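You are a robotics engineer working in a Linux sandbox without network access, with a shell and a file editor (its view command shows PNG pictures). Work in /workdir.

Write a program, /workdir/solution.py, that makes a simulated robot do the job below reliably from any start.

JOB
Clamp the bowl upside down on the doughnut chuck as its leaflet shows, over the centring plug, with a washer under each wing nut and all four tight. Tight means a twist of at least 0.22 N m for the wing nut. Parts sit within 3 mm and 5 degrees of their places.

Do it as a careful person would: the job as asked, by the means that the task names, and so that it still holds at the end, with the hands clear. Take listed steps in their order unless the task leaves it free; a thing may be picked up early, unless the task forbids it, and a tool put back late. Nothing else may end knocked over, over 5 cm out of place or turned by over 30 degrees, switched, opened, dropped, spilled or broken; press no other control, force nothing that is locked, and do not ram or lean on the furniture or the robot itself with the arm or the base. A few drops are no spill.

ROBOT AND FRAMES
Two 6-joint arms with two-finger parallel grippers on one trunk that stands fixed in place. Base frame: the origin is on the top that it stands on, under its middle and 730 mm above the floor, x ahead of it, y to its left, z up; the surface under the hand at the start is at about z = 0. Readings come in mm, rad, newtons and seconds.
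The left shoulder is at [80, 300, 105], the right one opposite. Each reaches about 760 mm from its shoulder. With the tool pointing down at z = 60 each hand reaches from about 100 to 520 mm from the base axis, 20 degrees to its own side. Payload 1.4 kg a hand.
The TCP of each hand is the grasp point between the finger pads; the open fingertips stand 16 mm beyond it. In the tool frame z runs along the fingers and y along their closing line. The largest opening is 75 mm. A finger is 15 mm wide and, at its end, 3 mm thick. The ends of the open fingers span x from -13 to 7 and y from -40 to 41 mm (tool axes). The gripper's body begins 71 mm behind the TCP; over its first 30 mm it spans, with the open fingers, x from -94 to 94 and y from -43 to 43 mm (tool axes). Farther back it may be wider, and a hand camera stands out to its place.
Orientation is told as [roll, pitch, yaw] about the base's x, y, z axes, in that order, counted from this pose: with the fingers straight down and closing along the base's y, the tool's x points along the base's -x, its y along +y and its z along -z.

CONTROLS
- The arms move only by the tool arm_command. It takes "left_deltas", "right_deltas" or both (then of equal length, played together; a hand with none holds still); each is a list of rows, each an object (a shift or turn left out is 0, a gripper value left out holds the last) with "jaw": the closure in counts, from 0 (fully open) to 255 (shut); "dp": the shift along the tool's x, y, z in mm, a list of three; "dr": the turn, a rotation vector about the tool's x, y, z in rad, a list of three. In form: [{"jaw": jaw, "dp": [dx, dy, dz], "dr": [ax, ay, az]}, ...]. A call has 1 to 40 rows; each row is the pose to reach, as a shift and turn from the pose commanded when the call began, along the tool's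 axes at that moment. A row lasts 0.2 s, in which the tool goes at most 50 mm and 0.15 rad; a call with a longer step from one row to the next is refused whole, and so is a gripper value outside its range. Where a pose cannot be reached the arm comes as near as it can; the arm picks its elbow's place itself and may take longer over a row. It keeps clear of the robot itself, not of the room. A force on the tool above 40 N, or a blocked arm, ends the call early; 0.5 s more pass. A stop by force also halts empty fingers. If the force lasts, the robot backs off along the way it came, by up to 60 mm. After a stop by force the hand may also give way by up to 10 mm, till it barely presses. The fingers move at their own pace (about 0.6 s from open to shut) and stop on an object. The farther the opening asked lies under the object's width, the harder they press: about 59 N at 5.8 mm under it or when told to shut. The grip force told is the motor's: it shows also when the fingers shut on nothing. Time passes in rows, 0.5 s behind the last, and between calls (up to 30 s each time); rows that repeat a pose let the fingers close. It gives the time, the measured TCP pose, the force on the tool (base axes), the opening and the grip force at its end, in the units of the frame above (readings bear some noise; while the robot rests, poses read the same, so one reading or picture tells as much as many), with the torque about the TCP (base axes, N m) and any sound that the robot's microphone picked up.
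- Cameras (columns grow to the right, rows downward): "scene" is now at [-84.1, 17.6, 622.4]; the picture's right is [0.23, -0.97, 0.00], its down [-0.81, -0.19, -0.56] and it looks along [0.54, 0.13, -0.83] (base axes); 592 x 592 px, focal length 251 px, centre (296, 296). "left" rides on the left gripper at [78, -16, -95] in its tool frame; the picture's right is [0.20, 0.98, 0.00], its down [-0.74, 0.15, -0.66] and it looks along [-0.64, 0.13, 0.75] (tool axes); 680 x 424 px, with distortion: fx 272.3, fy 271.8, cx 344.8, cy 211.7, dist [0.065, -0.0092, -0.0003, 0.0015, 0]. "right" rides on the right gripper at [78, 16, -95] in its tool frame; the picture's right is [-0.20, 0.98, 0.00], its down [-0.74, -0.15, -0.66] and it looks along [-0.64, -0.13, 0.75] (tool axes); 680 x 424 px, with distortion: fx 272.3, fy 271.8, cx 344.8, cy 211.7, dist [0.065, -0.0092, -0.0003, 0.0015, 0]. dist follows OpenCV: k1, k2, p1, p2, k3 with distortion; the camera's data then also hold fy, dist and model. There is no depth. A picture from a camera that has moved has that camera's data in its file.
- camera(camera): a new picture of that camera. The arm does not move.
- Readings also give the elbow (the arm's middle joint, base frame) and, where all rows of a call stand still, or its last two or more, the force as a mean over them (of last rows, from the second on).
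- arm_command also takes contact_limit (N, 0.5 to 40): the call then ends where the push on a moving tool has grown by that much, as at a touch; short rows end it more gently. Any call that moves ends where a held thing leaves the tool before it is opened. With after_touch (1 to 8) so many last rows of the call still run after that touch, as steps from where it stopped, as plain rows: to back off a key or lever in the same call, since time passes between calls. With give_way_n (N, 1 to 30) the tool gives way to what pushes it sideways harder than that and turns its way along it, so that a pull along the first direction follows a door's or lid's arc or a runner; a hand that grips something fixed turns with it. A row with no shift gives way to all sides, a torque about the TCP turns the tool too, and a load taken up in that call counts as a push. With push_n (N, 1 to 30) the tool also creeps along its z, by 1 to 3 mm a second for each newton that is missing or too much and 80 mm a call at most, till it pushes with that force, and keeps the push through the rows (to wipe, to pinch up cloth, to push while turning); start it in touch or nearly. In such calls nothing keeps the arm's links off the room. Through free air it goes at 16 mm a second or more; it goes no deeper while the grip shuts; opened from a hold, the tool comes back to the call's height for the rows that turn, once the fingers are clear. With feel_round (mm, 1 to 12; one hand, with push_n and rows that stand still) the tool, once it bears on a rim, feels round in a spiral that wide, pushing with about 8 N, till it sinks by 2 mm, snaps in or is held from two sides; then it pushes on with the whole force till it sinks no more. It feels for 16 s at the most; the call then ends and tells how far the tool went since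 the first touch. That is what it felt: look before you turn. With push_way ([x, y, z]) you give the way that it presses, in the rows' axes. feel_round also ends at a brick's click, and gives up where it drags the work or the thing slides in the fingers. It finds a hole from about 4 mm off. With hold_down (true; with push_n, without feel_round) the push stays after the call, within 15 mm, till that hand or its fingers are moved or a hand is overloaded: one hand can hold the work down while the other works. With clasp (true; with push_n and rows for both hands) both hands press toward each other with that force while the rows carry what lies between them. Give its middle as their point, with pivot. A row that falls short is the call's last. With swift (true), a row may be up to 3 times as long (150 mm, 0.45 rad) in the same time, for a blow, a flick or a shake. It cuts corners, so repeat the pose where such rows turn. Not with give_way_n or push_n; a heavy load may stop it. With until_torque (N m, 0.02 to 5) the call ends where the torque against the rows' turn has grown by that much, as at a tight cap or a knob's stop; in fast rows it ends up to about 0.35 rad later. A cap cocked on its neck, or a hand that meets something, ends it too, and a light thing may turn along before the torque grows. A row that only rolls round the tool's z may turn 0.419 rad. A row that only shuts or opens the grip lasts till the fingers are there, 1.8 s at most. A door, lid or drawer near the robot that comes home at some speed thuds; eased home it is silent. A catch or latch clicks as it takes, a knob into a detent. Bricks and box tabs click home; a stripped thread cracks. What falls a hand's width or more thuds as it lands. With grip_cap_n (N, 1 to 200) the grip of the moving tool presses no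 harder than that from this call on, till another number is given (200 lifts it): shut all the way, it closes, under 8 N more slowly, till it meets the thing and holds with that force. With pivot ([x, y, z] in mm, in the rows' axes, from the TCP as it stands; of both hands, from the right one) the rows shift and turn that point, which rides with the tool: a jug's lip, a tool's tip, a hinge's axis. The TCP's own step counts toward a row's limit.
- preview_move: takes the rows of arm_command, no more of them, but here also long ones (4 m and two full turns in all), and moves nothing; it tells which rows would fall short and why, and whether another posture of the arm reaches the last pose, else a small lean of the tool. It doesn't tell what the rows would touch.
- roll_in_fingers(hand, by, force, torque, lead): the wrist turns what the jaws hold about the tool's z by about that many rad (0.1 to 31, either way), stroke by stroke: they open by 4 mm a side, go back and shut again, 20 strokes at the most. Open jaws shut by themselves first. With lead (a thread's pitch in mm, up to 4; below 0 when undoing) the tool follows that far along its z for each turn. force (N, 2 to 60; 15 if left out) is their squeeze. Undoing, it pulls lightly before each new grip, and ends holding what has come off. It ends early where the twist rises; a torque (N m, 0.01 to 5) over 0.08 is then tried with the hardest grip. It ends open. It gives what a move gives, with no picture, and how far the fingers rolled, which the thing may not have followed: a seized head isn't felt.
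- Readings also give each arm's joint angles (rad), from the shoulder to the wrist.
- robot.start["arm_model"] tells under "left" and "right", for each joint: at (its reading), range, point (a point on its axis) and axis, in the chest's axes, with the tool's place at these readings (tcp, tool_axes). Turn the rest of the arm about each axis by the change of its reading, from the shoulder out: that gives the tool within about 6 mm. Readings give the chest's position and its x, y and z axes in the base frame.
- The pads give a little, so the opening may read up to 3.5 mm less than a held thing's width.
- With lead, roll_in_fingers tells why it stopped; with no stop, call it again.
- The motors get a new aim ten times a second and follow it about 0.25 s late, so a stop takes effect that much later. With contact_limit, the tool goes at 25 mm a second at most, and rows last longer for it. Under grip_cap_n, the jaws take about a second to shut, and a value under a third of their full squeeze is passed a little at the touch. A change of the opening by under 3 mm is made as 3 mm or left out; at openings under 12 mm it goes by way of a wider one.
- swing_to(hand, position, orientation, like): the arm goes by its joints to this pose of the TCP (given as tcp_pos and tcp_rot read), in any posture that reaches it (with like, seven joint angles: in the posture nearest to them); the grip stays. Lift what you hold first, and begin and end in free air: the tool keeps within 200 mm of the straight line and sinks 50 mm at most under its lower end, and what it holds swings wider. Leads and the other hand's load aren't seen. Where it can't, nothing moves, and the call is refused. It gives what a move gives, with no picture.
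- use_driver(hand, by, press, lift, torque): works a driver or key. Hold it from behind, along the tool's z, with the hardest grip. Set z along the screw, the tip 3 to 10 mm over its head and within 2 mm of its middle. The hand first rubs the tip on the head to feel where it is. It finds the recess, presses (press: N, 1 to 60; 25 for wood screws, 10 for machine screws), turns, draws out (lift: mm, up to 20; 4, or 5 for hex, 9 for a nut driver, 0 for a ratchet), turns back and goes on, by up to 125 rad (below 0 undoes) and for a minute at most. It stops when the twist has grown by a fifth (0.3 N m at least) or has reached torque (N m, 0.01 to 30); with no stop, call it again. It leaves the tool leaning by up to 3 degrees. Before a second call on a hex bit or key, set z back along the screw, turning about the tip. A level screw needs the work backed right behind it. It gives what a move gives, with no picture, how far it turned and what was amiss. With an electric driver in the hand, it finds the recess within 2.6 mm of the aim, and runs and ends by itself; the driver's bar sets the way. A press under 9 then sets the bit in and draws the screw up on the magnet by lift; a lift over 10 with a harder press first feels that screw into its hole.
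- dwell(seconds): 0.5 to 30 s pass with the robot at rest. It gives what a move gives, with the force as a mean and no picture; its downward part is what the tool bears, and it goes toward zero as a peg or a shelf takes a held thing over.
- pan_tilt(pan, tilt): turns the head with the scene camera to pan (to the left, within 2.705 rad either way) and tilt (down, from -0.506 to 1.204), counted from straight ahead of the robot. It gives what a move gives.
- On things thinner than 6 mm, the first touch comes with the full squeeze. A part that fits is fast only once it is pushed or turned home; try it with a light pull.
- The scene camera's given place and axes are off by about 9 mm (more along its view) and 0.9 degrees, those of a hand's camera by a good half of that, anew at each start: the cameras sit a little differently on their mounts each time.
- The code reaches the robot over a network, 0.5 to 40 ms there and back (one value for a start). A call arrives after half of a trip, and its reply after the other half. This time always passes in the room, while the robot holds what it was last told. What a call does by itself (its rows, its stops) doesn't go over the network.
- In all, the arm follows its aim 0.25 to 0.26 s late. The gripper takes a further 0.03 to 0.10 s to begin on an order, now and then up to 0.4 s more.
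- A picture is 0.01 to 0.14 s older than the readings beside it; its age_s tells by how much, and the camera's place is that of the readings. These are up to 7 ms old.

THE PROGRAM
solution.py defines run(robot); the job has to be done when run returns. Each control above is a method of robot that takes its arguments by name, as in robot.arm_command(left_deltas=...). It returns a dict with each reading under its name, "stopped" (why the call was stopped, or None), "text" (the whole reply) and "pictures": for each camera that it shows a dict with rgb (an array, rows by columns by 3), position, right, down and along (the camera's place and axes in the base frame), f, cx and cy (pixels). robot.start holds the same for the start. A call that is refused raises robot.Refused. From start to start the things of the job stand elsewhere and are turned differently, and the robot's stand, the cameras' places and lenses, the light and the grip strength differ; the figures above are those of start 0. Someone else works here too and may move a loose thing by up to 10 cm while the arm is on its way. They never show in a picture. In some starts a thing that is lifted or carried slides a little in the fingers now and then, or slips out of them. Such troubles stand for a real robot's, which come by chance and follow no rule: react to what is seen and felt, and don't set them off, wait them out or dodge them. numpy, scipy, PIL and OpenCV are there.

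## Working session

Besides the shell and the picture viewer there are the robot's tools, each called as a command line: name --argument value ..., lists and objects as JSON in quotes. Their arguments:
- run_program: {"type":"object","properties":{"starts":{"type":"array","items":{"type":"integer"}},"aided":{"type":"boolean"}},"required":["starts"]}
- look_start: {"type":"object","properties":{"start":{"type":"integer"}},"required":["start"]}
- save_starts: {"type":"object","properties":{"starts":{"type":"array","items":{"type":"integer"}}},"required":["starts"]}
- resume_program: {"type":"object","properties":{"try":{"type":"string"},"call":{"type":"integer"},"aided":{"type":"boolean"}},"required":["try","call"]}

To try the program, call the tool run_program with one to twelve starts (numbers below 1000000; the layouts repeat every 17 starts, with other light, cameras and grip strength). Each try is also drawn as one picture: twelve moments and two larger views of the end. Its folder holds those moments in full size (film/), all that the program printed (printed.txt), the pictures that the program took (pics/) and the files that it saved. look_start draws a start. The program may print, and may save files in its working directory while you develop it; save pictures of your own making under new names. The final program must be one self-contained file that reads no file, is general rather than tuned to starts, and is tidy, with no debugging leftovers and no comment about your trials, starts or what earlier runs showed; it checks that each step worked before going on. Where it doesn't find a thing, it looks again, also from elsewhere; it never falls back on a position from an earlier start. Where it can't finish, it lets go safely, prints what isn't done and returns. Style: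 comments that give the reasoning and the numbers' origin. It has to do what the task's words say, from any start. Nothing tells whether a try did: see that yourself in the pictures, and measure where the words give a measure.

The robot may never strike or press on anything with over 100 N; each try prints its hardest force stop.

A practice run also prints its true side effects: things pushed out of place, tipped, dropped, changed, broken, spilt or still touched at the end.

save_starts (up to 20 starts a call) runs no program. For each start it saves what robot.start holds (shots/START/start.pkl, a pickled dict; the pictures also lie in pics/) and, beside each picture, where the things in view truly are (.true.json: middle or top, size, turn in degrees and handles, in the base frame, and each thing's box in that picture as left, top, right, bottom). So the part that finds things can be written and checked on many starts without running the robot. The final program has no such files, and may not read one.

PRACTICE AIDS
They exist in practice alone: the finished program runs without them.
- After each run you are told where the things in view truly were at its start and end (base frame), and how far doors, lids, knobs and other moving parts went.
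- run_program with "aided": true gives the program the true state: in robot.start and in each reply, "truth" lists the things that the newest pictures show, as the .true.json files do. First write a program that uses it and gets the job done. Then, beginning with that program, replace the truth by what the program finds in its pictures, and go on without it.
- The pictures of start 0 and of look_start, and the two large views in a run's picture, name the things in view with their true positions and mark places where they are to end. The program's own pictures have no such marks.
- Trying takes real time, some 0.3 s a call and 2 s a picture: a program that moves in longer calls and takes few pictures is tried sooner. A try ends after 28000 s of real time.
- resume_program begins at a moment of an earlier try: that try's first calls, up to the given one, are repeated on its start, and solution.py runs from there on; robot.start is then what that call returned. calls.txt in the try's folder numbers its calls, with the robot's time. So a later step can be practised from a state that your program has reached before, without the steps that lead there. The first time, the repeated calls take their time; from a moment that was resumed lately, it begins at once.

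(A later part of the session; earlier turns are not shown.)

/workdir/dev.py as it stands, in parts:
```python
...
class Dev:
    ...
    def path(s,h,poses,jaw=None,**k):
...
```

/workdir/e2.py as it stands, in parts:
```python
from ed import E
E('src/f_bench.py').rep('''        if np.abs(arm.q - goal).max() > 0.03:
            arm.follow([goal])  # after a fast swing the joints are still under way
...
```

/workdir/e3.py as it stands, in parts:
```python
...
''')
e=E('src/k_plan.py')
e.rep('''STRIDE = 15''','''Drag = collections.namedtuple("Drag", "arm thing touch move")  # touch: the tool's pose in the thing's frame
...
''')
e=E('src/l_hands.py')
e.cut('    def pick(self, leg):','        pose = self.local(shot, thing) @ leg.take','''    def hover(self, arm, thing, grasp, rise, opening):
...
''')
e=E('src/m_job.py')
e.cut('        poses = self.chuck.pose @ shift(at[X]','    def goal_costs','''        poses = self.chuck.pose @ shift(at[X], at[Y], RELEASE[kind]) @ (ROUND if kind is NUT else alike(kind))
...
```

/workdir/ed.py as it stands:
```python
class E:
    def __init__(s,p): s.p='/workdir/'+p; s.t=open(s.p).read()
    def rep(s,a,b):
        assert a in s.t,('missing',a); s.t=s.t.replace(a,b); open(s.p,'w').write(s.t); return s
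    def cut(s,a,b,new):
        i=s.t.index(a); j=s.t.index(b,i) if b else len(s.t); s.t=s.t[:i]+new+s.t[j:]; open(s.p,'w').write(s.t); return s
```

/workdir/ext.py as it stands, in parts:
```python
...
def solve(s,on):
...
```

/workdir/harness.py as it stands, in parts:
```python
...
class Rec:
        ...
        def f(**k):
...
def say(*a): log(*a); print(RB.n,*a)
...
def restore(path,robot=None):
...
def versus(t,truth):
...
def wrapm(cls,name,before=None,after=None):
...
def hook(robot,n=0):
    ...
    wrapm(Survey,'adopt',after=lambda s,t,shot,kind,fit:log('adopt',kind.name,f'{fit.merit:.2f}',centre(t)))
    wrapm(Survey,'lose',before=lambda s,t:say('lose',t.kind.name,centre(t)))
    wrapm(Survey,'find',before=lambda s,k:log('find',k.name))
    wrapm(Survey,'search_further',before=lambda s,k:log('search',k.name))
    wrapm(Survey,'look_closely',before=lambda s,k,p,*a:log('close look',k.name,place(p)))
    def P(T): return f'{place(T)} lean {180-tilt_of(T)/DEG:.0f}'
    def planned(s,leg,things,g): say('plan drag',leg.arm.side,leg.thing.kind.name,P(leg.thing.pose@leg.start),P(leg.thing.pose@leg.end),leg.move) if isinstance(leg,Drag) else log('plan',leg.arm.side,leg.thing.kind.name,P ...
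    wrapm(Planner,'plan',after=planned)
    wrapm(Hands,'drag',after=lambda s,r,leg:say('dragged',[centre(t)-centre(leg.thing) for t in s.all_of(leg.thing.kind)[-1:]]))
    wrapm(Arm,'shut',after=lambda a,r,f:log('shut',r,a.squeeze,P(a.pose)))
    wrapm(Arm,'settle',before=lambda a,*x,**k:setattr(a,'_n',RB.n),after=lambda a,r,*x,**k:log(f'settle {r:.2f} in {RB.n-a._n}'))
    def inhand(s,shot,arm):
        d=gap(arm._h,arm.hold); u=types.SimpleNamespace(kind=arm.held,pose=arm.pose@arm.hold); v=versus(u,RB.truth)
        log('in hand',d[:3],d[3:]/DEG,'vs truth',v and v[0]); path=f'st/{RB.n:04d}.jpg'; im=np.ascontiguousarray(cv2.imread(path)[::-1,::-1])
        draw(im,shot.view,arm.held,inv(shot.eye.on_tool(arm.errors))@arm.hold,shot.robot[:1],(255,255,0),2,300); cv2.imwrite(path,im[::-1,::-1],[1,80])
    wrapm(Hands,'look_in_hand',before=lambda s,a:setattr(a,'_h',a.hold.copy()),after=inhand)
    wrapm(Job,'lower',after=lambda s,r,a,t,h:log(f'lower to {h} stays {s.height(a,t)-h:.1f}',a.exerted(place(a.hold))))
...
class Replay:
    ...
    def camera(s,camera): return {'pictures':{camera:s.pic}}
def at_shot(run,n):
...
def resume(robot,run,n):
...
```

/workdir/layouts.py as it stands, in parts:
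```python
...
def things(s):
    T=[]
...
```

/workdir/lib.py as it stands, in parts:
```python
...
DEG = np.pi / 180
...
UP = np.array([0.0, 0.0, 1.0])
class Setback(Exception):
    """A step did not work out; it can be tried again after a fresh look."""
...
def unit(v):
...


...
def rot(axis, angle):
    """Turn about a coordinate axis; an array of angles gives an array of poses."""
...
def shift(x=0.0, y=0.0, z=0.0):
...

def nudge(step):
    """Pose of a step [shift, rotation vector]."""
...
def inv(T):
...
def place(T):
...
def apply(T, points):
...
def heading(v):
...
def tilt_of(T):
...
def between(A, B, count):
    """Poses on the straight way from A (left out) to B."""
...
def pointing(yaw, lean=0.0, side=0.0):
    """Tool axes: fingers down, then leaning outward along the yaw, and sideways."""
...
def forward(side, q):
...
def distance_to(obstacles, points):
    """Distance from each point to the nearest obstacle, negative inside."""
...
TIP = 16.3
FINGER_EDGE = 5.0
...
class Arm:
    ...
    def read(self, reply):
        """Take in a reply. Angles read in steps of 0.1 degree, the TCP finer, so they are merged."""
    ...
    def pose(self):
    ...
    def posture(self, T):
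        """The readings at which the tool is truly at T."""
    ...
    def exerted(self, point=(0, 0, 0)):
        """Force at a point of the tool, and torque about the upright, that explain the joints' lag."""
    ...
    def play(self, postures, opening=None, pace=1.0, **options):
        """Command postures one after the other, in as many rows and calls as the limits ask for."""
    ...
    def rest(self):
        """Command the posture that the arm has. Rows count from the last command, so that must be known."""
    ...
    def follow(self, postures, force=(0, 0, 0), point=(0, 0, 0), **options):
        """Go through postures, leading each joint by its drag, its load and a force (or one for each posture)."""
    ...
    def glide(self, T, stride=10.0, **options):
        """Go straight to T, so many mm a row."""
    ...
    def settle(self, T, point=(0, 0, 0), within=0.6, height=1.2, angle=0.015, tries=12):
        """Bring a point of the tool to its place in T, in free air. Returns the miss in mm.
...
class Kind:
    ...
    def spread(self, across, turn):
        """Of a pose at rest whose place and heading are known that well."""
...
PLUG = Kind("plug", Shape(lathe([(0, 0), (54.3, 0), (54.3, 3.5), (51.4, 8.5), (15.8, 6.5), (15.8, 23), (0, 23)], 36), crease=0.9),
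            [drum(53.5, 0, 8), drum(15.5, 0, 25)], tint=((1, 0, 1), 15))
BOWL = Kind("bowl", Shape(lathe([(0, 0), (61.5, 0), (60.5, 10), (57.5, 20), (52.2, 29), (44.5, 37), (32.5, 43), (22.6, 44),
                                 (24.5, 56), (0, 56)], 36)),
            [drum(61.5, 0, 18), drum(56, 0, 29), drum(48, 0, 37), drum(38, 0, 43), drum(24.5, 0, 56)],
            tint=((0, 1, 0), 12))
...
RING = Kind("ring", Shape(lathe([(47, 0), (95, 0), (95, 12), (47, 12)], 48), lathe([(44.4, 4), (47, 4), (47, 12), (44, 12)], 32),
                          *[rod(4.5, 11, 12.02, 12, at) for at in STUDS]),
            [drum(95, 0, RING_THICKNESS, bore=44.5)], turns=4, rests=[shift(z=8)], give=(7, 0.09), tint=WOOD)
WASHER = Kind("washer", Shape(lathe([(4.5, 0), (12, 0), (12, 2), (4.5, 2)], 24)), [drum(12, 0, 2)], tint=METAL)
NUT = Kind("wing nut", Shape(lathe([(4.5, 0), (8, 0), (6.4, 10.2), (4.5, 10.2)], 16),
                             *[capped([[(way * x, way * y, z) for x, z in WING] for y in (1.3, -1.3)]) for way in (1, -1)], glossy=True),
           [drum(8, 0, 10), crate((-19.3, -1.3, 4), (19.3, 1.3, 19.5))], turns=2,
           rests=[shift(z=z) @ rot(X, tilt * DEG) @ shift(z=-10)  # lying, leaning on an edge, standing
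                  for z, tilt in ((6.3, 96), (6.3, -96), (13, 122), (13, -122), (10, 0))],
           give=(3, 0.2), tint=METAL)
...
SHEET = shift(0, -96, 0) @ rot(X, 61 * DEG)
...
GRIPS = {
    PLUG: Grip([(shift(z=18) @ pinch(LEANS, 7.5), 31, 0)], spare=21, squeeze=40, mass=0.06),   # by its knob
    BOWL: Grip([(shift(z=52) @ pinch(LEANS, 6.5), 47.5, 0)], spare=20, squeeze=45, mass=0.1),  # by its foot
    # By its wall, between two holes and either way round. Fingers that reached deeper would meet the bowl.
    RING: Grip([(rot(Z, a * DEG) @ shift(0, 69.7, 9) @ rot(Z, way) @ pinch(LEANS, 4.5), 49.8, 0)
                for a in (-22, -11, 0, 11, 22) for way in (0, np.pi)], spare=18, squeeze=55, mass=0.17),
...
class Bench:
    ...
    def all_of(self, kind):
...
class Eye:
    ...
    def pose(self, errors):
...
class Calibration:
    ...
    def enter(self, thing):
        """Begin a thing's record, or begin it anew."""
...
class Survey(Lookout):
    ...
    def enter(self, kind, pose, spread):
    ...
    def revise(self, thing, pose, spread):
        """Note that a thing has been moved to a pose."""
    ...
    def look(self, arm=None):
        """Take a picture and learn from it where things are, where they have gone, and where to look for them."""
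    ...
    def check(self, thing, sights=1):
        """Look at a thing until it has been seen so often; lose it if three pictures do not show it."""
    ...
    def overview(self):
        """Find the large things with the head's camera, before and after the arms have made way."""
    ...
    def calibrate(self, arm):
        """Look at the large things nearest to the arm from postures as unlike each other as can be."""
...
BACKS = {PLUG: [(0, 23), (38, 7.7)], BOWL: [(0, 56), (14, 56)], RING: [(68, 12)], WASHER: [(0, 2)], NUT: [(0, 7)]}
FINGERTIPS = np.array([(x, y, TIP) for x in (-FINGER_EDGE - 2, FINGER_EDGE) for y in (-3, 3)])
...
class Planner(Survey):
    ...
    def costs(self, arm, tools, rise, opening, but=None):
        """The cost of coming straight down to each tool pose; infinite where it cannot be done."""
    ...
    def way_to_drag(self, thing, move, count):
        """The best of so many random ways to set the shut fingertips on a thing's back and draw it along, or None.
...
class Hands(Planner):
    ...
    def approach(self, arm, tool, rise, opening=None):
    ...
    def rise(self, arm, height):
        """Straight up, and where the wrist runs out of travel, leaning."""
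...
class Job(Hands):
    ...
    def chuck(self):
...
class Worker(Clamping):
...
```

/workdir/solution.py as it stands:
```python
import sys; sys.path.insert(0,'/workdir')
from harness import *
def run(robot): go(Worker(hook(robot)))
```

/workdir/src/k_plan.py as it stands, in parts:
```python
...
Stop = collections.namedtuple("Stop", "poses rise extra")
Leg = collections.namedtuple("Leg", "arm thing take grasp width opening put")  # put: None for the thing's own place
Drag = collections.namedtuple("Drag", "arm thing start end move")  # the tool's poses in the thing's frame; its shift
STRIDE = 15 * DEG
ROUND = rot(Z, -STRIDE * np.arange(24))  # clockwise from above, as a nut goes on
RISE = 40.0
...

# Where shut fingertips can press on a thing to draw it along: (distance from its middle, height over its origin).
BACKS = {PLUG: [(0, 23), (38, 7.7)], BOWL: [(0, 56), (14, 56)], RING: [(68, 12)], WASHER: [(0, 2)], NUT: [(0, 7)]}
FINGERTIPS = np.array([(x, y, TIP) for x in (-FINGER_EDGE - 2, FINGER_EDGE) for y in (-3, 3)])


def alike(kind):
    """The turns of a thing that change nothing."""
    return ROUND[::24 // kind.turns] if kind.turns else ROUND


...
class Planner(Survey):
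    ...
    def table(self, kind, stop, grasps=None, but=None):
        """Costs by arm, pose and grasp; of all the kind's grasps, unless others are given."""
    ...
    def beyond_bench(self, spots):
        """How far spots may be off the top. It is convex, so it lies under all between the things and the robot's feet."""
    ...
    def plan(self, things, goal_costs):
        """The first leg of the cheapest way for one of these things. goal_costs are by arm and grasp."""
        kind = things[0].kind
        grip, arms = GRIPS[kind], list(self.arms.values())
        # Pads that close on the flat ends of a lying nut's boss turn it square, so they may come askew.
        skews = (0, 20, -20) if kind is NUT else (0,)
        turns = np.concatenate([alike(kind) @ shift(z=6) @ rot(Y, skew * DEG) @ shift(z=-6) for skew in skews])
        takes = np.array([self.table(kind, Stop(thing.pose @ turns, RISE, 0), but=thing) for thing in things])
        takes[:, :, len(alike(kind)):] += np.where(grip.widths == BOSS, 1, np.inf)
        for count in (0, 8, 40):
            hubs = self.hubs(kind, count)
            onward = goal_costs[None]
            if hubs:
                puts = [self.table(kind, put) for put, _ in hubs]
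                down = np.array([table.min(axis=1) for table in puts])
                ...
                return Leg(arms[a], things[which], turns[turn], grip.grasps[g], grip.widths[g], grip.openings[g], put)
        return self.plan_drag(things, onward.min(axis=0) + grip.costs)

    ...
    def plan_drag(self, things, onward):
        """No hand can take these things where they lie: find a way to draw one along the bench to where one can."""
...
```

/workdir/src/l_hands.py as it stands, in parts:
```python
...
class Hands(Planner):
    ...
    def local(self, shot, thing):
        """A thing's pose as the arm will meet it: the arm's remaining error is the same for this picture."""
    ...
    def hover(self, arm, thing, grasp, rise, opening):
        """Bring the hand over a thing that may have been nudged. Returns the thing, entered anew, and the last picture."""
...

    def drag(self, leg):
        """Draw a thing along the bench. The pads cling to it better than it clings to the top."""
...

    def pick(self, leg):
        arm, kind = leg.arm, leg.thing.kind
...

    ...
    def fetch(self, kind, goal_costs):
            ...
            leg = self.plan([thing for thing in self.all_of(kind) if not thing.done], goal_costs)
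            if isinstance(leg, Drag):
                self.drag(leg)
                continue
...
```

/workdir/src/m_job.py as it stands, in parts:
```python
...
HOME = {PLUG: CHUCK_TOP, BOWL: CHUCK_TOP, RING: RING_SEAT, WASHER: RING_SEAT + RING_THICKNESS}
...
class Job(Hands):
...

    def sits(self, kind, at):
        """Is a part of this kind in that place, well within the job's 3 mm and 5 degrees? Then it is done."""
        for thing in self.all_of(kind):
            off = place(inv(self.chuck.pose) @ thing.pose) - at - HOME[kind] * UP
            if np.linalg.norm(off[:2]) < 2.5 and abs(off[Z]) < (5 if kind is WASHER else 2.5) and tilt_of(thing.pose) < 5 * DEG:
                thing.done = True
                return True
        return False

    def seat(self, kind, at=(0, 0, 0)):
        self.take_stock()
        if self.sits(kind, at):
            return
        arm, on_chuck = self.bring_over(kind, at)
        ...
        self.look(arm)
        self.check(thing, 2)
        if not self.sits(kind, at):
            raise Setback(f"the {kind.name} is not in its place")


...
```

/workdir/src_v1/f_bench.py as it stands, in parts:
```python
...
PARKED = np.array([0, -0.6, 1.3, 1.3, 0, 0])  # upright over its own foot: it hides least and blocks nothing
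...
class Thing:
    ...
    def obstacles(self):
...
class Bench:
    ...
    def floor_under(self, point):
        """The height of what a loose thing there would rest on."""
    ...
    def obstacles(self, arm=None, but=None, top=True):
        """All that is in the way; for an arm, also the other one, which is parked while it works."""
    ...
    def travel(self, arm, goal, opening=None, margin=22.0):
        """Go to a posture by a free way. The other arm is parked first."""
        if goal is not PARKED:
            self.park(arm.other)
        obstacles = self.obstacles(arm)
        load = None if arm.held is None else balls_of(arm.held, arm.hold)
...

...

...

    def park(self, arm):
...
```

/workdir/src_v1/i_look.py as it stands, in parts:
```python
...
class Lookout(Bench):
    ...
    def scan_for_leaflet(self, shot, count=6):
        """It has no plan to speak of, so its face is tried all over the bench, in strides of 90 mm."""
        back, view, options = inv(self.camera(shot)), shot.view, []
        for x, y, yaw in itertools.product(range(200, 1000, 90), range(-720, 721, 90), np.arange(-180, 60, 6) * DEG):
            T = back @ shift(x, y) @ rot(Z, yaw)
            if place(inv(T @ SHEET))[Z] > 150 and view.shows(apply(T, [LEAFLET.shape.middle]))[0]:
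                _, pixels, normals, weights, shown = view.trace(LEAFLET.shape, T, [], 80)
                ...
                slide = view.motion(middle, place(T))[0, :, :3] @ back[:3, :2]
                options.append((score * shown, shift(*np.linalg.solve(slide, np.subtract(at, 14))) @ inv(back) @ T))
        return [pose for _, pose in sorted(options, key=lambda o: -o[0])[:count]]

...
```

```bash
cd /workdir && python3 - <<'E'
from ed import E
E('src/i_look.py').rep('''                options.append((score * shown, shift(*np.linalg.solve(slide, np.subtract(at, 14))) @ inv(back) @ T))
''','''                pose = shift(*np.linalg.solve(slide, np.subtract(at, 14))) @ inv(back) @ T
                options.append((score * shown * faces_camera(back @ pose), pose))
''').rep('''            if place(inv(T @ SHEET))[Z] > 150 and view''','''            if faces_camera(T) and view''').rep('''        back, view, options = inv(self.camera(shot)), shot.view, []
''','''        def faces_camera(T):
            return place(inv(T @ SHEET))[Z] > 150  # seen edge-on, it would match any straight line

        back, view, options = inv(self.camera(shot)), shot.view, []
''')
E
python3 build.py; grep MARK runs/042_start20/log.txt | head -4; cat exp_spin.py; cat > exp_drag.py <<'E'
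import sys; sys.path.insert(0,'/workdir')
from harness import *
import harness
def run(robot):
    rb=hook(robot); j=Worker(rb)
    j.overview(); arm=j.arms['right']; j.calibrate(arm)
    plug=j.all_of(PLUG)[0]; j.check(plug,2)
    def truth():
        j.look(arm); return np.array(next(u for u in rb.truth if u['name']=='centring plug')['centre'],float)
    at=truth(); say(at); tips=(0,0,TIP); way=1
    for lean,roll,opening,press in [(0,0,0,4.5),(25,0,0,4.5),(45,0,0,4.5),(45,0,10,4.5),(45,10,0,4.5),(45,25,0,4.5),(45,45,0,4.5),(45,90,0,4.5),(25,90,0,4.5),(10,90,0,4.5),(45,90,0,10),(45,0,0,10),(-20,0,0,4.5)]:
        way=-way; move=np.array([25.*way,0,0]); opts=[]
        plug.pose=shift(at[0],at[1],0)
        for yaw in np.arange(-180,180,15)*DEG:
          for r in (roll,-roll):
            T=pointing(yaw,lean*DEG)@rot(Z,r*DEG); c=apply(T,FINGERTIPS); c=c[c[:,2]<c[:,2].min()+.3].mean(0)
            T=shift(*(at*[1,1,0]+[0,0,23])-c)@T
            opts.append((j.costs(arm,np.array([T,shift(*move)@T]),20,opening,plug).sum(),T))
        c,T=min(opts,key=lambda o:o[0])
        if np.isinf(c): say(lean,roll,'no'); continue
        j.approach(arm,T,20,opening); arm.glide(shift(z=6)@T); arm.settle(shift(z=6)@T,tips,within=1.5,height=2,angle=.05,tries=4)
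        arm.follow(arm.posture(np.array([T]*3)),force=-press*UP,point=tips); p0=place(arm.pose)
        arm.follow(arm.posture(between(T,shift(*move)@T,6)),force=press*(.6*unit(move)-UP),point=tips); p1=place(arm.pose); f=arm.exerted(tips)
        j.rise(arm,25); new=truth(); say(lean,roll,opening,press,'tip',(p1-p0).round(),'f',f[:3].round(1),'plug',(new-at).round()); at=new
E
cp exp_drag.py solution.py
```

```text
6 MARK next 1 after finding the chuck robot 8s cpu 32s
20 MARK next 2 after calibrating the left arm robot 90s cpu 22s
35 MARK next 3 after calibrating the right arm robot 144s cpu 14s
81 MARK next 4 after fitting the plug robot 250s cpu 36s
import sys; sys.path.insert(0,'/workdir')
from harness import *
def run(robot):
    s=os.getcwd()[-2:]; j=resume(robot,'042_start'+s,{'30':249,'20':224}[s])
    for at in STUDS[:2]:
        j.persist(j.start_nut,at); nut=j.nut_on(at); mark(j)
        for h in ((1,1,3,5) if at is STUDS[0] else (10,)): j.spin(nut,at,h); j.check(nut)
        j.run_down(at); mark(j)
```

run_program --starts '[28]' --aided true

```text
start 28: the program crashed; ended at 72 s after 20 calls; force stops 0; side effects: none; picture: runs/053_start28/film.png
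truly, at the start (base frame, mm): centring plug middle [109.0, -577.0, 13.0], turned 112.0 degrees; turned bowl middle [365.0, -604.0, 28.0], turned -82.0 degrees; plywood clamp ring middle [481.0, 235.0, 18.0], turned 156.0 degrees; steel washer middle [98.0, 162.0, 19.0], turned -58.0 degrees; steel washer middle [128.0, 115.0, 19.0], turned -58.0 degrees; steel washer middle [158.0, 68.0, 19.0], turned -58.0 degrees; steel washer middle [188.0, 20.0, 19.0], turned -58.0 degrees; wing nut middle [159.0, -138.0, 6.0], turned -45.0 degrees; wing nut middle [217.0, -179.0, 6.0], turned -70.0 degrees; wing nut middle [218.0, -94.0, 6.0], turned 118.0 degrees; wing nut middle [443.0, -107.0, 6.0], turned -161.0 degrees; ring rest middle [468.0, 129.0, 8.0], turned -96.0 degrees; chuck leaflet middle [584.0, -510.0, 133.0], turned -90.0 degrees; long peg board middle [163.0, 104.0, 11.0], turned -58.0 degrees
truly, at the end (base frame, mm): centring plug middle [109.0, -577.0, 13.0], turned 112.0 degrees; turned bowl middle [365.0, -604.0, 28.0], turned -82.0 degrees; plywood clamp ring middle [481.0, 235.0, 18.0], turned 156.0 degrees; steel washer middle [98.0, 162.0, 19.0], turned -58.0 degrees; steel washer middle [128.0, 115.0, 19.0], turned -58.0 degrees; steel washer middle [158.0, 68.0, 19.0], turned -58.0 degrees; steel washer middle [188.0, 20.0, 19.0], turned -58.0 degrees; wing nut middle [159.0, -138.0, 6.0], turned -45.0 degrees; wing nut middle [217.0, -179.0, 6.0], turned -70.0 degrees; wing nut middle [218.0, -94.0, 6.0], turned 118.0 degrees; wing nut middle [443.0, -107.0, 6.0], turned -161.0 degrees; long peg board middle [163.0, 104.0, 11.0], turned -58.0 degrees; ring rest middle [468.0, 129.0, 8.0], turned -96.0 degrees
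Traceback (most recent call last):
  File "solution.py", line 7, in run
    plug=j.all_of(PLUG)[0]; j.check(plug,2)
         ~~~~~~~~~~~~~~^^^
IndexError: list index out of range
```

```bash
cd /workdir && sed -i 's/^    plug=j.all_of(PLUG)\[0\]/    j.missing(PLUG) and j.find(PLUG)\n    plug=j.all_of(PLUG)[0]/' exp_drag.py && cp exp_drag.py solution.py
```

```text
(no output)
```

run_program --starts '[30]' --aided true

```text
start 30: the program ran to its end; ended at 200 s after 107 calls; force stops 0; side effects: none; picture: runs/054_start30/film.png
truly, at the start (base frame, mm): centring plug middle [391.0, -522.0, 13.0], turned -48.0 degrees; turned bowl middle [740.0, -466.0, 28.0], turned 37.0 degrees; plywood clamp ring middle [399.0, 88.0, 6.0], turned -56.0 degrees; steel washer middle [47.0, -152.0, 19.0], turned -21.0 degrees; steel washer middle [99.0, -172.0, 19.0], turned -21.0 degrees; steel washer middle [152.0, -192.0, 19.0], turned -21.0 degrees; steel washer middle [204.0, -212.0, 19.0], turned -21.0 degrees; wing nut middle [309.0, -45.0, 6.0], turned -10.0 degrees; wing nut middle [178.0, 22.0, 6.0], turned 162.0 degrees; wing nut middle [462.0, -105.0, 6.0], turned -178.0 degrees; wing nut middle [289.0, -112.0, 6.0], turned 39.0 degrees; ring rest middle [238.0, 201.0, 8.0], turned -60.0 degrees; long peg board middle [134.0, -159.0, 11.0], turned -21.0 degrees; chuck leaflet middle [773.0, -160.0, 133.0], turned -45.0 degrees
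truly, at the end (base frame, mm): centring plug middle [385.0, -536.0, 13.0], turned -47.0 degrees; turned bowl middle [740.0, -466.0, 28.0], turned 37.0 degrees; plywood clamp ring middle [399.0, 88.0, 6.0], turned -56.0 degrees; steel washer middle [47.0, -152.0, 19.0], turned -21.0 degrees; steel washer middle [99.0, -172.0, 19.0], turned -21.0 degrees; steel washer middle [152.0, -192.0, 19.0], turned -21.0 degrees; steel washer middle [204.0, -212.0, 19.0], turned -21.0 degrees; wing nut middle [309.0, -45.0, 6.0], turned -10.0 degrees; wing nut middle [178.0, 22.0, 6.0], turned 162.0 degrees; wing nut middle [462.0, -105.0, 6.0], turned -178.0 degrees; wing nut middle [289.0, -112.0, 6.0], turned 39.0 degrees; ring rest middle [238.0, 201.0, 8.0], turned -60.0 degrees; long peg board middle [134.0, -159.0, 11.0], turned -21.0 degrees
21 [ 391. -522.   13.]
27 0 0 0 4.5 tip [-25.   0.   0.] f [-2.2 -0.1 -4.3] plug [-20.   0.   0.]
33 25 0 0 4.5 tip [33. -1. -0.] f [ 1.7  0.  -4.5] plug [30. -4.  0.]
40 45 0 0 4.5 tip [-30.  -7.  -1.] f [-1.6  1.1 -4.3] plug [-17.  -3.   0.]
48 45 0 10 4.5 tip [31.  0. -6.] f [ 0.6  0.2 -2.8] plug [ 4. -2.  0.]
56 45 10 0 4.5 tip [-22.  -2.  -0.] f [-3.2  0.  -3.9] plug [-19.  -1.   0.]
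63 45 25 0 4.5 tip [30. -1. -5.] f [ 1.1  0.2 -3.3] plug [ 5. -2.  0.]
69 45 45 0 4.5 tip [-23.  -1.  -0.] f [-3.9 -0.  -3.3] plug [-20.   0.   0.]
76 45 90 0 4.5 tip [27.  0. -0.] f [ 2.9  0.2 -5. ] plug [27.  0.  0.]
82 lose plug [ 381.  -534.    12.5]
82 25 90 0 4.5 tip [-25.   0.   0.] f [-2.6 -0.2 -3.5] plug [-21.   1.   0.]
88 10 90 0 4.5 tip [33. -1. -0.] f [ 1.7  0.1 -4.4] plug [28. -1.  0.]
94 45 90 0 10 tip [-27.   0.  -0.] f [-4.8  0.1 -9.7] plug [-24.  -1.   0.]
101 45 0 0 10 tip [46.  0.  0.] f [ 2.2  1.5 -5.4] plug [45.  0.  0.]
107 -20 0 0 4.5 tip [-28.  -0.   0.] f [-2.  -1.4 -6. ] plug [-24.  -1.   0.]
```

```bash
cd /workdir && cat > exp_drag.py <<'E'
import sys; sys.path.insert(0,'/workdir')
from harness import *
import harness
def run(robot):
    j=resume(robot,'052_start17',35); rb=harness.RB; arm=j.arms['right']
    plug=j.enter(PLUG,shift(772,-102,0),PLUG.spread(4,1)); j.check(plug,2)
    def truth():
        j.look(arm); return np.array(next(u for u in rb.truth if u['name']=='centring plug')['centre'],float)
    at=truth(); say(at,place(plug.pose)); tips=(0,0,TIP); move=np.array([-24.,-6,0])
    for back,press,lead in [((30,7.7),4.5,.6),((30,7.7),8,.6),((0,23),4.5,.6),((0,23),8,.6)]:
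        lib.BACKS[PLUG]=[back]; leg=j.way_to_drag(plug,move,20000)
        if leg is None: say('none'); continue
        start,end=plug.pose@[leg.start,leg.end]
        j.approach(arm,start,20,0); arm.glide(shift(z=6)@start); arm.settle(shift(z=6)@start,tips,within=1.5,height=2,angle=.05,tries=4)
        def show(t): say(t,(apply(arm.pose,FINGERTIPS)[apply(arm.pose,FINGERTIPS)[:,2].argmin()]-at*[1,1,0]).round(1),arm.exerted(tips)[:3].round(1),((arm.aim-arm.q)*1e3).round(),(truth()-at).round(),f'q2 {arm.q[2]:.2f}')
        say(back,press,f'lean {180-tilt_of(start)/DEG:.0f} roll {np.arctan2(start[2,1],-start[2,0])/DEG:.0f}'); show('over')
        arm.follow(arm.posture(np.array([start]*3)),force=-press*UP,point=tips); show('press')
        for T in between(start,end,4): arm.follow(arm.posture(T),force=press*(lead*unit(move)-UP),point=tips); show('drag')
        j.rise(arm,20); at=truth(); j.revise(plug,shift(at[0],at[1],0),PLUG.spread(1,1)); j.look(arm)
E
cp exp_drag.py solution.py
```

```text
(no output)
```

resume_program --try "052_start17" --call 35 --aided true

```text
start 17: the program crashed; ended at 176 s after 32 calls; force stops 0; side effects: bowl plug is still touched; picture: runs/055_start17/film.png
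truly, at the start (base frame, mm): centring plug middle [771.0, -101.0, 13.0], turned 104.0 degrees; turned bowl middle [768.0, 138.0, 28.0], turned 145.0 degrees; plywood clamp ring middle [302.0, 237.0, 19.0], turned -9.0 degrees; steel washer middle [117.0, -44.0, 19.0], turned 7.0 degrees; steel washer middle [172.0, -37.0, 19.0], turned 7.0 degrees; steel washer middle [228.0, -31.0, 19.0], turned 7.0 degrees; steel washer middle [284.0, -24.0, 19.0], turned 7.0 degrees; wing nut middle [380.0, -68.0, 6.0], turned -85.0 degrees; wing nut middle [450.0, 123.0, 6.0], turned -149.0 degrees; wing nut middle [329.0, -46.0, 6.0], turned 115.0 degrees; wing nut middle [161.0, -109.0, 6.0], turned -162.0 degrees; ring rest middle [222.0, 262.0, 8.0], turned -8.0 degrees; long peg board middle [197.0, -10.0, 11.0], turned 7.0 degrees; chuck leaflet middle [760.0, 334.0, 133.0], turned 0.0 degrees
truly, at the end (base frame, mm): centring plug middle [766.0, -102.0, 13.0], turned 104.0 degrees; turned bowl middle [768.0, 138.0, 28.0], turned 145.0 degrees; plywood clamp ring middle [302.0, 237.0, 19.0], turned -9.0 degrees; steel washer middle [117.0, -44.0, 19.0], turned 7.0 degrees; steel washer middle [172.0, -37.0, 19.0], turned 7.0 degrees; steel washer middle [228.0, -31.0, 19.0], turned 7.0 degrees; steel washer middle [284.0, -24.0, 19.0], turned 7.0 degrees; wing nut middle [380.0, -68.0, 6.0], turned -85.0 degrees; wing nut middle [450.0, 123.0, 6.0], turned -149.0 degrees; wing nut middle [329.0, -46.0, 6.0], turned 115.0 degrees; wing nut middle [161.0, -109.0, 6.0], turned -162.0 degrees; ring rest middle [222.0, 262.0, 8.0], turned -8.0 degrees; chuck leaflet middle [760.0, 334.0, 133.0], turned 0.0 degrees
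40 [ 771. -101.   13.] [ 772.55 -101.97    0.04]
45 (30, 7.7) 4.5 lean 49 roll 92
46 over [-27.2  -7.9  13.2] [-0.8 -0.5  0.8] [-2. -3. -3. -0. -1. -1.] [0. 0. 0.] q2 0.60
48 press [-29.6  -8.1   5.8] [-4.5 -1.7 -0.8] [ -4.  53.  -8. 102.  -0. -16.] [0. 0. 0.] q2 0.62
50 drag [-40.2  -8.9   5.7] [-5.2 -1.7 -1.3] [ -5.  46.  12. 125.  -4. -15.] [0. 0. 0.] q2 0.67
52 drag [-42.4  -9.6   5.4] [-3.5 -1.  -2.7] [ -5.  27.  38. 115.  -2. -11.] [0. 0. 0.] q2 0.69
54 drag [-47.6 -11.3   6.1] [-3.1 -0.8 -3.2] [ -4.  24.  46. 115.  -2. -11.] [-1.  0.  0.] q2 0.72
56 drag [-53.6 -12.7   6.2] [-3.9 -1.1 -2.6] [ -3.  28.  33. 123.   3. -12.] [-5. -1.  0.] q2 0.77
65 (30, 7.7) 8 lean 46 roll 102
66 over [-31.2  -0.    8.2] [-3.2 -1.   2.3] [  1.   1. -25.  16.   0.   0.] [0. 0. 0.] q2 0.66
67 SETBACK the right arm stopped short (stopped in row 5 (right hand): the arm was blocked; the comma
Traceback (most recent call last):
  File "solution.py", line 17, in run
    arm.follow(arm.posture(np.array([start]*3)),force=-press*UP,point=tips); show('press')
    ~~~~~~~~~~^^^^^^^^^^^^^^^^^^^^^^^^^^^^^^^^^^^^^^^^^^^^^^^^^^^^^^^^^^^^^
  File "/workdir/lib.py", line 595, in follow
    self.play(aims, **options)
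    ~~~~~~~~~^^^^^^^^^^^^^^^^^
  File "/workdir/harness.py", line 43, in g
    r=f(s,*a,**k)
  File "/workdir/lib.py", line 574, in play
    raise Stopped(f"the {self.side} arm stopped short ({reply['stopped'] or 'out of reach'})")
lib.Stopped: the right arm stopped short (stopped in row 5 (right hand): the arm was blocked; the commanded pose is now the measured one)
```

```bash
cd /workdir && cat > exp_drag.py <<'E'
import sys; sys.path.insert(0,'/workdir')
from harness import *
import harness
def run(robot):
    j=resume(robot,'052_start17',35); rb=harness.RB; arm=j.arms['right']
    plug=j.enter(PLUG,shift(772,-102,0),PLUG.spread(4,1)); j.check(plug,2)
    def truth():
        j.look(arm); return np.array(next(u for u in rb.truth if u['name']=='centring plug')['centre'],float)
    at=truth(); say(at,place(plug.pose)); tips=(0,0,TIP); move=np.array([-20.,-5,0])
    for back,press,lead in [((30,7.7),5,None),((30,7.7),10,None),((0,23),5,0),((0,23),5,None),((30,7.7),6,0)]:
        lib.BACKS[PLUG]=[back]; leg=j.way_to_drag(plug,move,20000)
        if leg is None: say('none'); continue
        start,end=plug.pose@[leg.start,leg.end]
        j.approach(arm,start,20,0); arm.glide(shift(z=6)@start); arm.settle(shift(z=6)@start,tips,within=1.5,height=2,angle=.05,tries=4)
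        def show(t): say(t,(apply(arm.pose,FINGERTIPS)[apply(arm.pose,FINGERTIPS)[:,2].argmin()]-at*[1,1,0]).round(1),rb.last['right_wrist_force'],rb.last['right_moment'],((arm.aim-arm.q)*1e3).round()[1:4],(truth()-at).round(),f'q2 {arm.q[2]:.2f}')
        say(back,press,lead,f'lean {180-tilt_of(start)/DEG:.0f} roll {np.arctan2(start[2,1],-start[2,0])/DEG:.0f}'); show('over')
        try:
          if lead is None:
            arm.follow(arm.posture(np.array([start]*3)),force=-1*UP,point=tips)
            R=forward('right',arm.aim)[:3,:3]
            for k in range(4):
                r=rb.arm_command(right_deltas=[{'dp':(R.T@move*s*(k>0)/2).tolist()} for s in np.linspace(0,1,6)[1:]],push_n=press,push_way=(-R[2]).tolist()); arm.read(r); show('push')
            arm.rest()
          else:
            arm.follow(arm.posture(np.array([start]*3)),force=-press*UP,point=tips); show('press')
            for T in between(start,end,4): arm.follow(arm.posture(T),force=press*(lead*unit(move)-UP),point=tips); show('drag')
        except Setback: pass
        j.rise(arm,20); at=truth(); j.revise(plug,shift(at[0],at[1],0),PLUG.spread(1,1)); j.look(arm)
E
cp exp_drag.py solution.py
```

```text
(no output)
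```

resume_program --try "052_start17" --call 35 --aided true

```text
start 17: the program crashed; ended at 210 s after 62 calls; force stops 0; side effects: none; picture: runs/056_start17/film.png
truly, at the start (base frame, mm): centring plug middle [771.0, -101.0, 13.0], turned 104.0 degrees; turned bowl middle [768.0, 138.0, 28.0], turned 145.0 degrees; plywood clamp ring middle [302.0, 237.0, 19.0], turned -9.0 degrees; steel washer middle [117.0, -44.0, 19.0], turned 7.0 degrees; steel washer middle [172.0, -37.0, 19.0], turned 7.0 degrees; steel washer middle [228.0, -31.0, 19.0], turned 7.0 degrees; steel washer middle [284.0, -24.0, 19.0], turned 7.0 degrees; wing nut middle [380.0, -68.0, 6.0], turned -85.0 degrees; wing nut middle [450.0, 123.0, 6.0], turned -149.0 degrees; wing nut middle [329.0, -46.0, 6.0], turned 115.0 degrees; wing nut middle [161.0, -109.0, 6.0], turned -162.0 degrees; ring rest middle [222.0, 262.0, 8.0], turned -8.0 degrees; long peg board middle [197.0, -10.0, 11.0], turned 7.0 degrees; chuck leaflet middle [760.0, 334.0, 133.0], turned 0.0 degrees
truly, at the end (base frame, mm): centring plug middle [776.0, -99.0, 13.0], turned 104.0 degrees; turned bowl middle [768.0, 138.0, 28.0], turned 145.0 degrees; plywood clamp ring middle [302.0, 237.0, 19.0], turned -9.0 degrees; steel washer middle [117.0, -44.0, 19.0], turned 7.0 degrees; steel washer middle [172.0, -37.0, 19.0], turned 7.0 degrees; steel washer middle [228.0, -31.0, 19.0], turned 7.0 degrees; steel washer middle [284.0, -24.0, 19.0], turned 7.0 degrees; wing nut middle [380.0, -68.0, 6.0], turned -85.0 degrees; wing nut middle [450.0, 123.0, 6.0], turned -149.0 degrees; wing nut middle [329.0, -46.0, 6.0], turned 115.0 degrees; wing nut middle [161.0, -109.0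, 6.0], turned -162.0 degrees; ring rest middle [222.0, 262.0, 8.0], turned -8.0 degrees; acorn finial middle [1186.0, -33.0, 13.0], turned 0.0 degrees; chuck leaflet middle [760.0, 334.0, 133.0], turned 0.0 degrees
er [-28.   -8.3  12.4] [-6.2, -0.3, -0.1] [-0.02, -0.03, -0.02] [  4. -16.   9.] [0. 0. 0.] q2 0.64
49 push [-25.6  -8.1   7. ] [0.2, -0.6, 3.3] [-0.02, 0.03, -0.02] [ 21. -37.  69.] [0. 0. 0.] q2 0.63
51 push [-22.5  -6.8   6.6] [9.0, 2.6, 2.8] [-0.04, -0.04, 0.03] [  75. -209.  261.] [0. 0. 0.] q2 0.81
53 push [-25.3  -7.5   5.9] [5.8, 1.1, 2.7] [-0.09, -0.04, 0.06] [ 119. -333.  383.] [0. 0. 0.] q2 0.93
55 push [-24.1  -7.6  12.9] [2.4, 0.4, 0.1] [0.05, -0.11, 0.0] [ 150. -435.  525.] [0. 0. 0.] q2 1.03
63 (30, 7.7) 10 None lean 48 roll -86
64 over [-29.4  -3.9  14.5] [-2.7, -1.1, 0.6] [-0.02, 0.03, -0.01] [ -3.  17. -15.] [0. 0. 0.] q2 0.57
67 push [-23.1  -3.4   6.7] [5.6, 1.5, 2.1] [0.0, 0.08, -0.04] [ 13. -36.  95.] [1. 1. 0.] q2 0.57
69 push [-19.8  -2.1   5.4] [-3.3, -1.1, 3.9] [0.08, -0.05, 0.0] [  77. -233.  303.] [1. 1. 0.] q2 0.77
71 push [-26.8   7.6   5. ] [5.6, 1.9, 5.0] [0.12, 0.05, -0.06] [ 114. -357.  445.] [1. 1. 0.] q2 0.89
73 push [-22.8   7.8  12.8] [2.6, 1.1, 0.6] [0.0, -0.1, 0.02] [ 139. -458.  608.] [5. 2. 0.] q2 0.99
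81 (0, 23) 5 0 lean 61 roll -86
82 over [ 0.  -0.2 29.6] [-0.8, 0.2, 0.1] [0.05, 0.02, 0.05] [1. 1. 2.] [0. 0. 0.] q2 0.54
84 press [-1.2 -1.1 20.3] [-2.7, -0.2, 6.5] [-0.01, 0.01, -0.04] [39. 49. 80.] [0. 0. 0.] q2 0.55
86 drag [-2.3 -1.9 20.4] [-4.4, -1.1, 2.5] [0.02, -0.16, -0.05] [ 19.  39. 122.] [0. 0. 0.] q2 0.60
88 drag [-7.8 -2.7 22.3] [9.0, 1.7, 2.1] [0.0, -0.13, -0.03] [ 19.  50. 120.] [0. 0. 0.] q2 0.62
90 drag [-12.7  -5.   23.6] [10.1, 3.1, 3.3] [-0.02, -0.11, -0.08] [ 25.  40. 123.] [0. 0. 0.] q2 0.66
92 drag [-26.5  -7.7   7.9] [10.6, 2.8, 4.3] [-0.03, 0.01, -0.06] [21. 34. 72.] [0. 0. 0.] q2 0.68
97 SETBACK the right arm has not arrived
Traceback (most recent call last):
  File "solution.py", line 14, in run
    j.approach(arm,start,20,0); arm.glide(shift(z=6)@start); arm.settle(shift(z=6)@start,tips,within=1.5,height=2,angle=.05,tries=4)
    ~~~~~~~~~~^^^^^^^^^^^^^^^^
  File "/workdir/lib.py", line 1765, in approach
    self.travel(arm, arm.posture(shift(z=rise) @ tool), opening)
    ~~~~~~~~~~~^^^^^^^^^^^^^^^^^^^^^^^^^^^^^^^^^^^^^^^^^^^^^^^^^
  File "/workdir/lib.py", line 883, in travel
    raise Setback(f"the {arm.side} arm has not arrived")
lib.Setback: the right arm has not arrived
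```

```bash
cd /workdir && awk '$1>=905' runs/052_start17/log.txt | cut -c1-200 | head -24; cat > t47.py <<'E'
from harness import *
for n in (930,932,934):
    try: j,arm,r=at_shot('052_start17',n)
    except Exception as e: continue
    for t in j.all_of(RING): print(n,place(inv(j.chuck.pose)@t.pose),tilt_of(t.pose)/DEG,np.sqrt(np.diag(j.calibration.spread)[j.calibration.spans[t]]),versus(t,r.truth)[0],j.chuck.pose[:3,3])
j=restore('runs/052_start17/st/fail.pkl')
for t in j.all_of(RING): print(place(inv(j.chuck.pose)@t.pose),tilt_of(t.pose)/DEG,np.sqrt(np.diag(j.calibration.spread)[j.calibration.spans[t]]))
E
python3 t47.py; ls runs/052_start17/st | tail -22 | grep jpg
```

```text
907 look right chuck 0.77 bowl 0.80 | miss wing 
907 seated bowl [ 0.09 -0.45 49.1 ] tilt 0.1 (array([-0.51,  2.05,  0.52]), 0)
907 MARK next 5 after fitting the bowl robot 1770s cpu 42s
907 plan left ring [307.39 306.39  36.55] lean 39 w 49.8 -> None
907 close look ring [301.25 238.09  12.05]
910 look left chuck 0.78 bowl 0.84 ring 0.88 | miss wing 
912 look left chuck 0.60 bowl 0.72 ring 0.67 | miss wing 
916 settle 0.59 in 3
917 settle 0.53 in 0
918 shut 50.8 58.4 [307.31 306.79  37.13] lean 39
921 look left | miss wing 
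921 in hand [ 1.27  0.04 -1.16] [0.54 0.18 1.08] vs truth [ 1.56  0.99 -0.4 ]
925 settle 0.58 in 3
926 lower to 98.5 stays 5.6 [ 2.95 -1.13 -2.8  -0.16]
927 rub (0.2, 0.7) [ -0.94  -2.82 -21.85]
928 lower to 85.0 stays -1.0 [-0.    0.17  0.65 -0.02]
932 look left ring 0.60 | miss wing 
932 close look ring [633.72  55.72  76.13]
934 look left leafl 0.47 bowl 0.67 ring 0.90 | miss wing 
934 SETBACK the ring is not in its place
936 plan drag left ring [567.21  85.39 104.55] lean 24 [544.7   91.5  104.79] lean 23 [-23.18   6.21   0.  ]
936 close look ring [634.25  55.96  76.45]
938 look left ring 0.57 | miss wing 
938 FAILED 5 fitting the ring                               ~~~~~~~^^^^^^^^^^^^^^^^^^^^^^
932 [-0.01 -0.16 80.  ] 0.11718896977021796 [2.   2.   3.   0.03 0.03 0.01] [ 0.09 -0.1  -0.61] [635.11  55.9   -0.61]
934 [-0.2   1.27 76.74] 1.6424016625448146 [0.56 0.47 0.38 0.   0.   0.01] [-1.31 -0.11 -3.87] [635.15  55.91  -0.61]
[-0.27 -4.4  77.89] 2.6543471157049052 [0.77 0.76 0.55 0.02 0.01 0.1 ]
0912.jpg
0921.jpg
0932.jpg
0934.jpg
0938.jpg
```

```bash
cd /workdir && rm -rf src_v2 && cp -r src src_v2 && python3 - <<'E'
from ed import E
k=E('src/k_plan.py')
k.rep('''Drag = collections.namedtuple("Drag", "arm thing start end move")  # the tool's poses in the thing's frame; its shift''',
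'''Push = collections.namedtuple("Push", "arm thing start end move")  # the tool's poses in the thing's frame; its shift''')
k.cut('\n\n# Where shut fingertips can press','\n\ndef alike','''
# Where shut fingertips can push a thing along: the radius of a knob or rim, and the height of what they slide on.
RIMS = {PLUG: [(16, 8), (54, 0)], BOWL: [(24, 44), (62, 0)], RING: [(95, 0)], WASHER: [(12, 0)], NUT: [(10, 0), (19, 0)]}
FINGERTIPS = np.array([(x, y, TIP) for x in (-FINGER_EDGE - 2, FINGER_EDGE) for y in (-3, 3)])
RUN_UP = 7.0  # they come down so far behind it
''')
k.cut('        return self.plan_drag(things',None,'''        return self.plan_push(things, onward.min(axis=0) + grip.costs)

    def way_to_push(self, thing, move, count):
        """The best of so many random ways to set the shut fingertips behind a thing and push it along, or None.

        Rolled about the fingers, the hand has its camera at the side and can lean farther than for a grasp.
        """
        def touching(turns, spots):
            corners = apply(turns, FINGERTIPS)
            return shift(*(spots - corners[np.arange(len(turns)), corners[..., Z].argmin(axis=1)]).T) @ turns

        # Friction keeps the fingertips in their place on a rim that they meet up to 25 degrees aslant.
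        yaw, lean, roll, aslant = self.rng.uniform((-180, -30, -105, -25), (180, 86, 105, 25), (count, 4)).T * DEG
        turns = pointing(yaw, lean) @ rot(Z, roll)
        radius, height = self.rng.choice(RIMS[thing.kind], count).T
        spots = thing.middle * [1, 1, 0] + place(rot(Z, heading(move) + aslant) @ shift(-radius - 2, 0, height))
        starts, options = touching(turns, spots), [(np.inf, None)]
        for arm in self.arms.values():
            first = (self.costs(arm, starts, 20, 0) + self.costs(arm, shift(*-RUN_UP * unit(move)) @ starts, 20, 0, thing)
                     + 8 * aslant ** 2)
            k = np.repeat(np.argsort(first)[:20], 50)
            # In a narrow place the hand has to swing round the fingertips on the way.
            swings = self.rng.normal(0, (0, 0, 0, 0.08, 0.08, 0.16), (len(k), 6))
            ends, middles = (touching(nudge(share * swings) @ turns[k], spots[k] + share * move) for share in (1, 0.5))
            costs = first[k] + sum(self.costs(arm, tools, 20, 0, thing) for tools in (middles, ends)) + 3 * np.linalg.norm(swings, axis=1)
            best = np.argmin(costs)
            options.append((costs[best], Push(arm, thing, *inv(thing.pose) @ [starts[k[best]], ends[best]], move)))
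        return min(options, key=lambda option: option[0])[1]

    def plan_push(self, things, onward):
        """No hand can take these things where they lie: find a way to push one along the bench to where one can."""
        kind, options = things[0].kind, []
        foot = 12 if kind is NUT else kind.solids[0][1][X]
        for thing, way in itertools.product(things, ROUND[:, :3, X]):
            ends = [(np.inf, thing, way)]
            for length in range(24, 125, 12):
                path = thing.middle * [1, 1, 0] + np.linspace(0, length, 8)[:, None] * way + 5 * UP
                room = distance_to(self.obstacles(but=thing, top=False), path) - foot
                if (self.floor_under(thing.middle) == 0 and room.min() > min(room[0], 3) - 2
                        and self.beyond_bench(path[-1]) < max(25, foot - 10)):
                    takes = self.table(kind, Stop(shift(*length * way) @ thing.pose @ alike(kind), RISE, 0), but=thing)
                    ends.append(((takes + onward[:, None]).min() + length / 100, thing, length * way))
            options.append(min(ends, key=lambda end: end[0]))
        options = sorted((option for option in options if option[0] < np.inf), key=lambda option: option[0])
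        for count, (_, thing, move) in itertools.product((10000, 80000), options):
            push = self.way_to_push(thing, move, count)
            if push:
                return push
        raise Setback(f"no way to bring the {kind.name} to its place")
''')
h=E('src/l_hands.py')
h.cut('    def drag(self, leg)','    def pick(','''    def push(self, leg):
        """Push a thing along the bench, with the fingertips sliding lightly on what is below them."""
        arm, kind, way = leg.arm, leg.thing.kind, unit(leg.move)
        back = shift(*-RUN_UP * way)
        thing, shot = self.hover(arm, leg.thing, inv(leg.thing.pose) @ back @ leg.thing.pose @ leg.start, 20, 0)
        (start, end), tips = self.local(shot, thing) @ [leg.start, leg.end], (0, 0, TIP)
        arm.glide(shift(z=4) @ back @ start)
        arm.settle(shift(z=4) @ back @ start, tips, within=1.5, height=2, angle=0.05, tries=6)
        arm.follow(arm.posture(back @ start), force=-0.5 * UP, point=tips)
        # The arm gives by up to 10 mm a newton, so it has to lead by all that friction can ask for.
        force = (0.5 + 12 * GRIPS[kind].mass) * way - 0.5 * UP
        arm.follow(arm.posture(between(back @ start, end, int(np.linalg.norm(leg.move) / 4))), force=force, point=tips)
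        self.things.remove(thing)
        self.rise(arm, 20)
        self.check(self.enter(kind, shift(*leg.move) @ thing.pose, kind.spread(12, 0.8)), 2)

''').rep('''            if isinstance(leg, Drag):
                self.drag(leg)''','''            if isinstance(leg, Push):
                self.push(leg)''')
E('src/f_bench.py').rep('''        if goal is not PARKED:
            self.park(arm.other)
''','''        if np.isnan(goal).any():
            raise Setback(f"out of the {arm.side} arm's reach")
        if goal is not PARKED:
            self.park(arm.other)
''')
m=E('src/m_job.py')
m.cut('    def sits(','    def seat(','''    def sits(self, kind, at):
        """Is a part of this kind down in that place? Then it is done: the pin, the plug and the studs leave it no play.

        A part that has not gone on stands some mm higher, or askew. It cannot be lower than its place.
        """
        for thing in self.all_of(kind):
            off = place(inv(self.chuck.pose) @ thing.pose) - at - HOME[kind] * UP
            if np.linalg.norm(off[:2]) < 3.5 and -10 < off[Z] < (2.5 if kind is BOWL else 5) and tilt_of(thing.pose) < 5 * DEG:
                thing.done = True
                return True
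        return False

''').rep('''        self.check(thing, 2)
        if not self.sits(kind, at):
''','''        if not any(self.check(thing, sights) and self.sits(kind, at) for sights in (2, 4)):
''')
E('harness.py').rep("say('plan drag'","say('plan push'").rep('isinstance(leg,Drag)','isinstance(leg,Push)').rep("wrapm(Hands,'drag',after=lambda s,r,leg:say('dragged'","wrapm(Hands,'push',after=lambda s,r,leg:say('pushed'")
E('t41.py').rep('Drag','Push')
E
python3 build.py; export OMP_NUM_THREADS=1 OPENBLAS_NUM_THREADS=1; time python3 t41.py 17 32 25 22
```

```text
15 29s r32>33,L51>51 FAIL L41>46 | L50>57 L27>28 R46>46 R51>63 | [30]L33>63 [120]l44>35t16,L40>40 [120]r36>35t24,L46>46 [30]l6>5t96,R27>69
0 37s FAIL FAIL L39>46 | L32>33 L46>46 R50>63 L50>57 | [120]l36>35t24,L40>40 [120]r7>5t96,R35>61 [30]r5>5t96,R27>69 [30]l22>21t96,L35>61
5 22s R10>10 R18>18 R2>3 | R5>5 R10>10 R5>5 R20>20 | [195]l37>35t24,R2>2 [30]l45>35t16,R10>10 [195]l34>45t16,R2>2 [195]l9>12t96,l45>35t16,R2>2
8 41s R10>10 R18>18 L24>25 | L20>20 L12>12 L28>27 R46>46 | [150]l37>35t24,R17>18 [195]l27>45t24,R2>3 [195]l3>3t96,l34>46t16,R2>3 [150]dragl30roll84z16[ 51. -51.],l33>46t16,R10>10
real	1m10.436s
user	2m7.457s
sys	0m0.860s
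```

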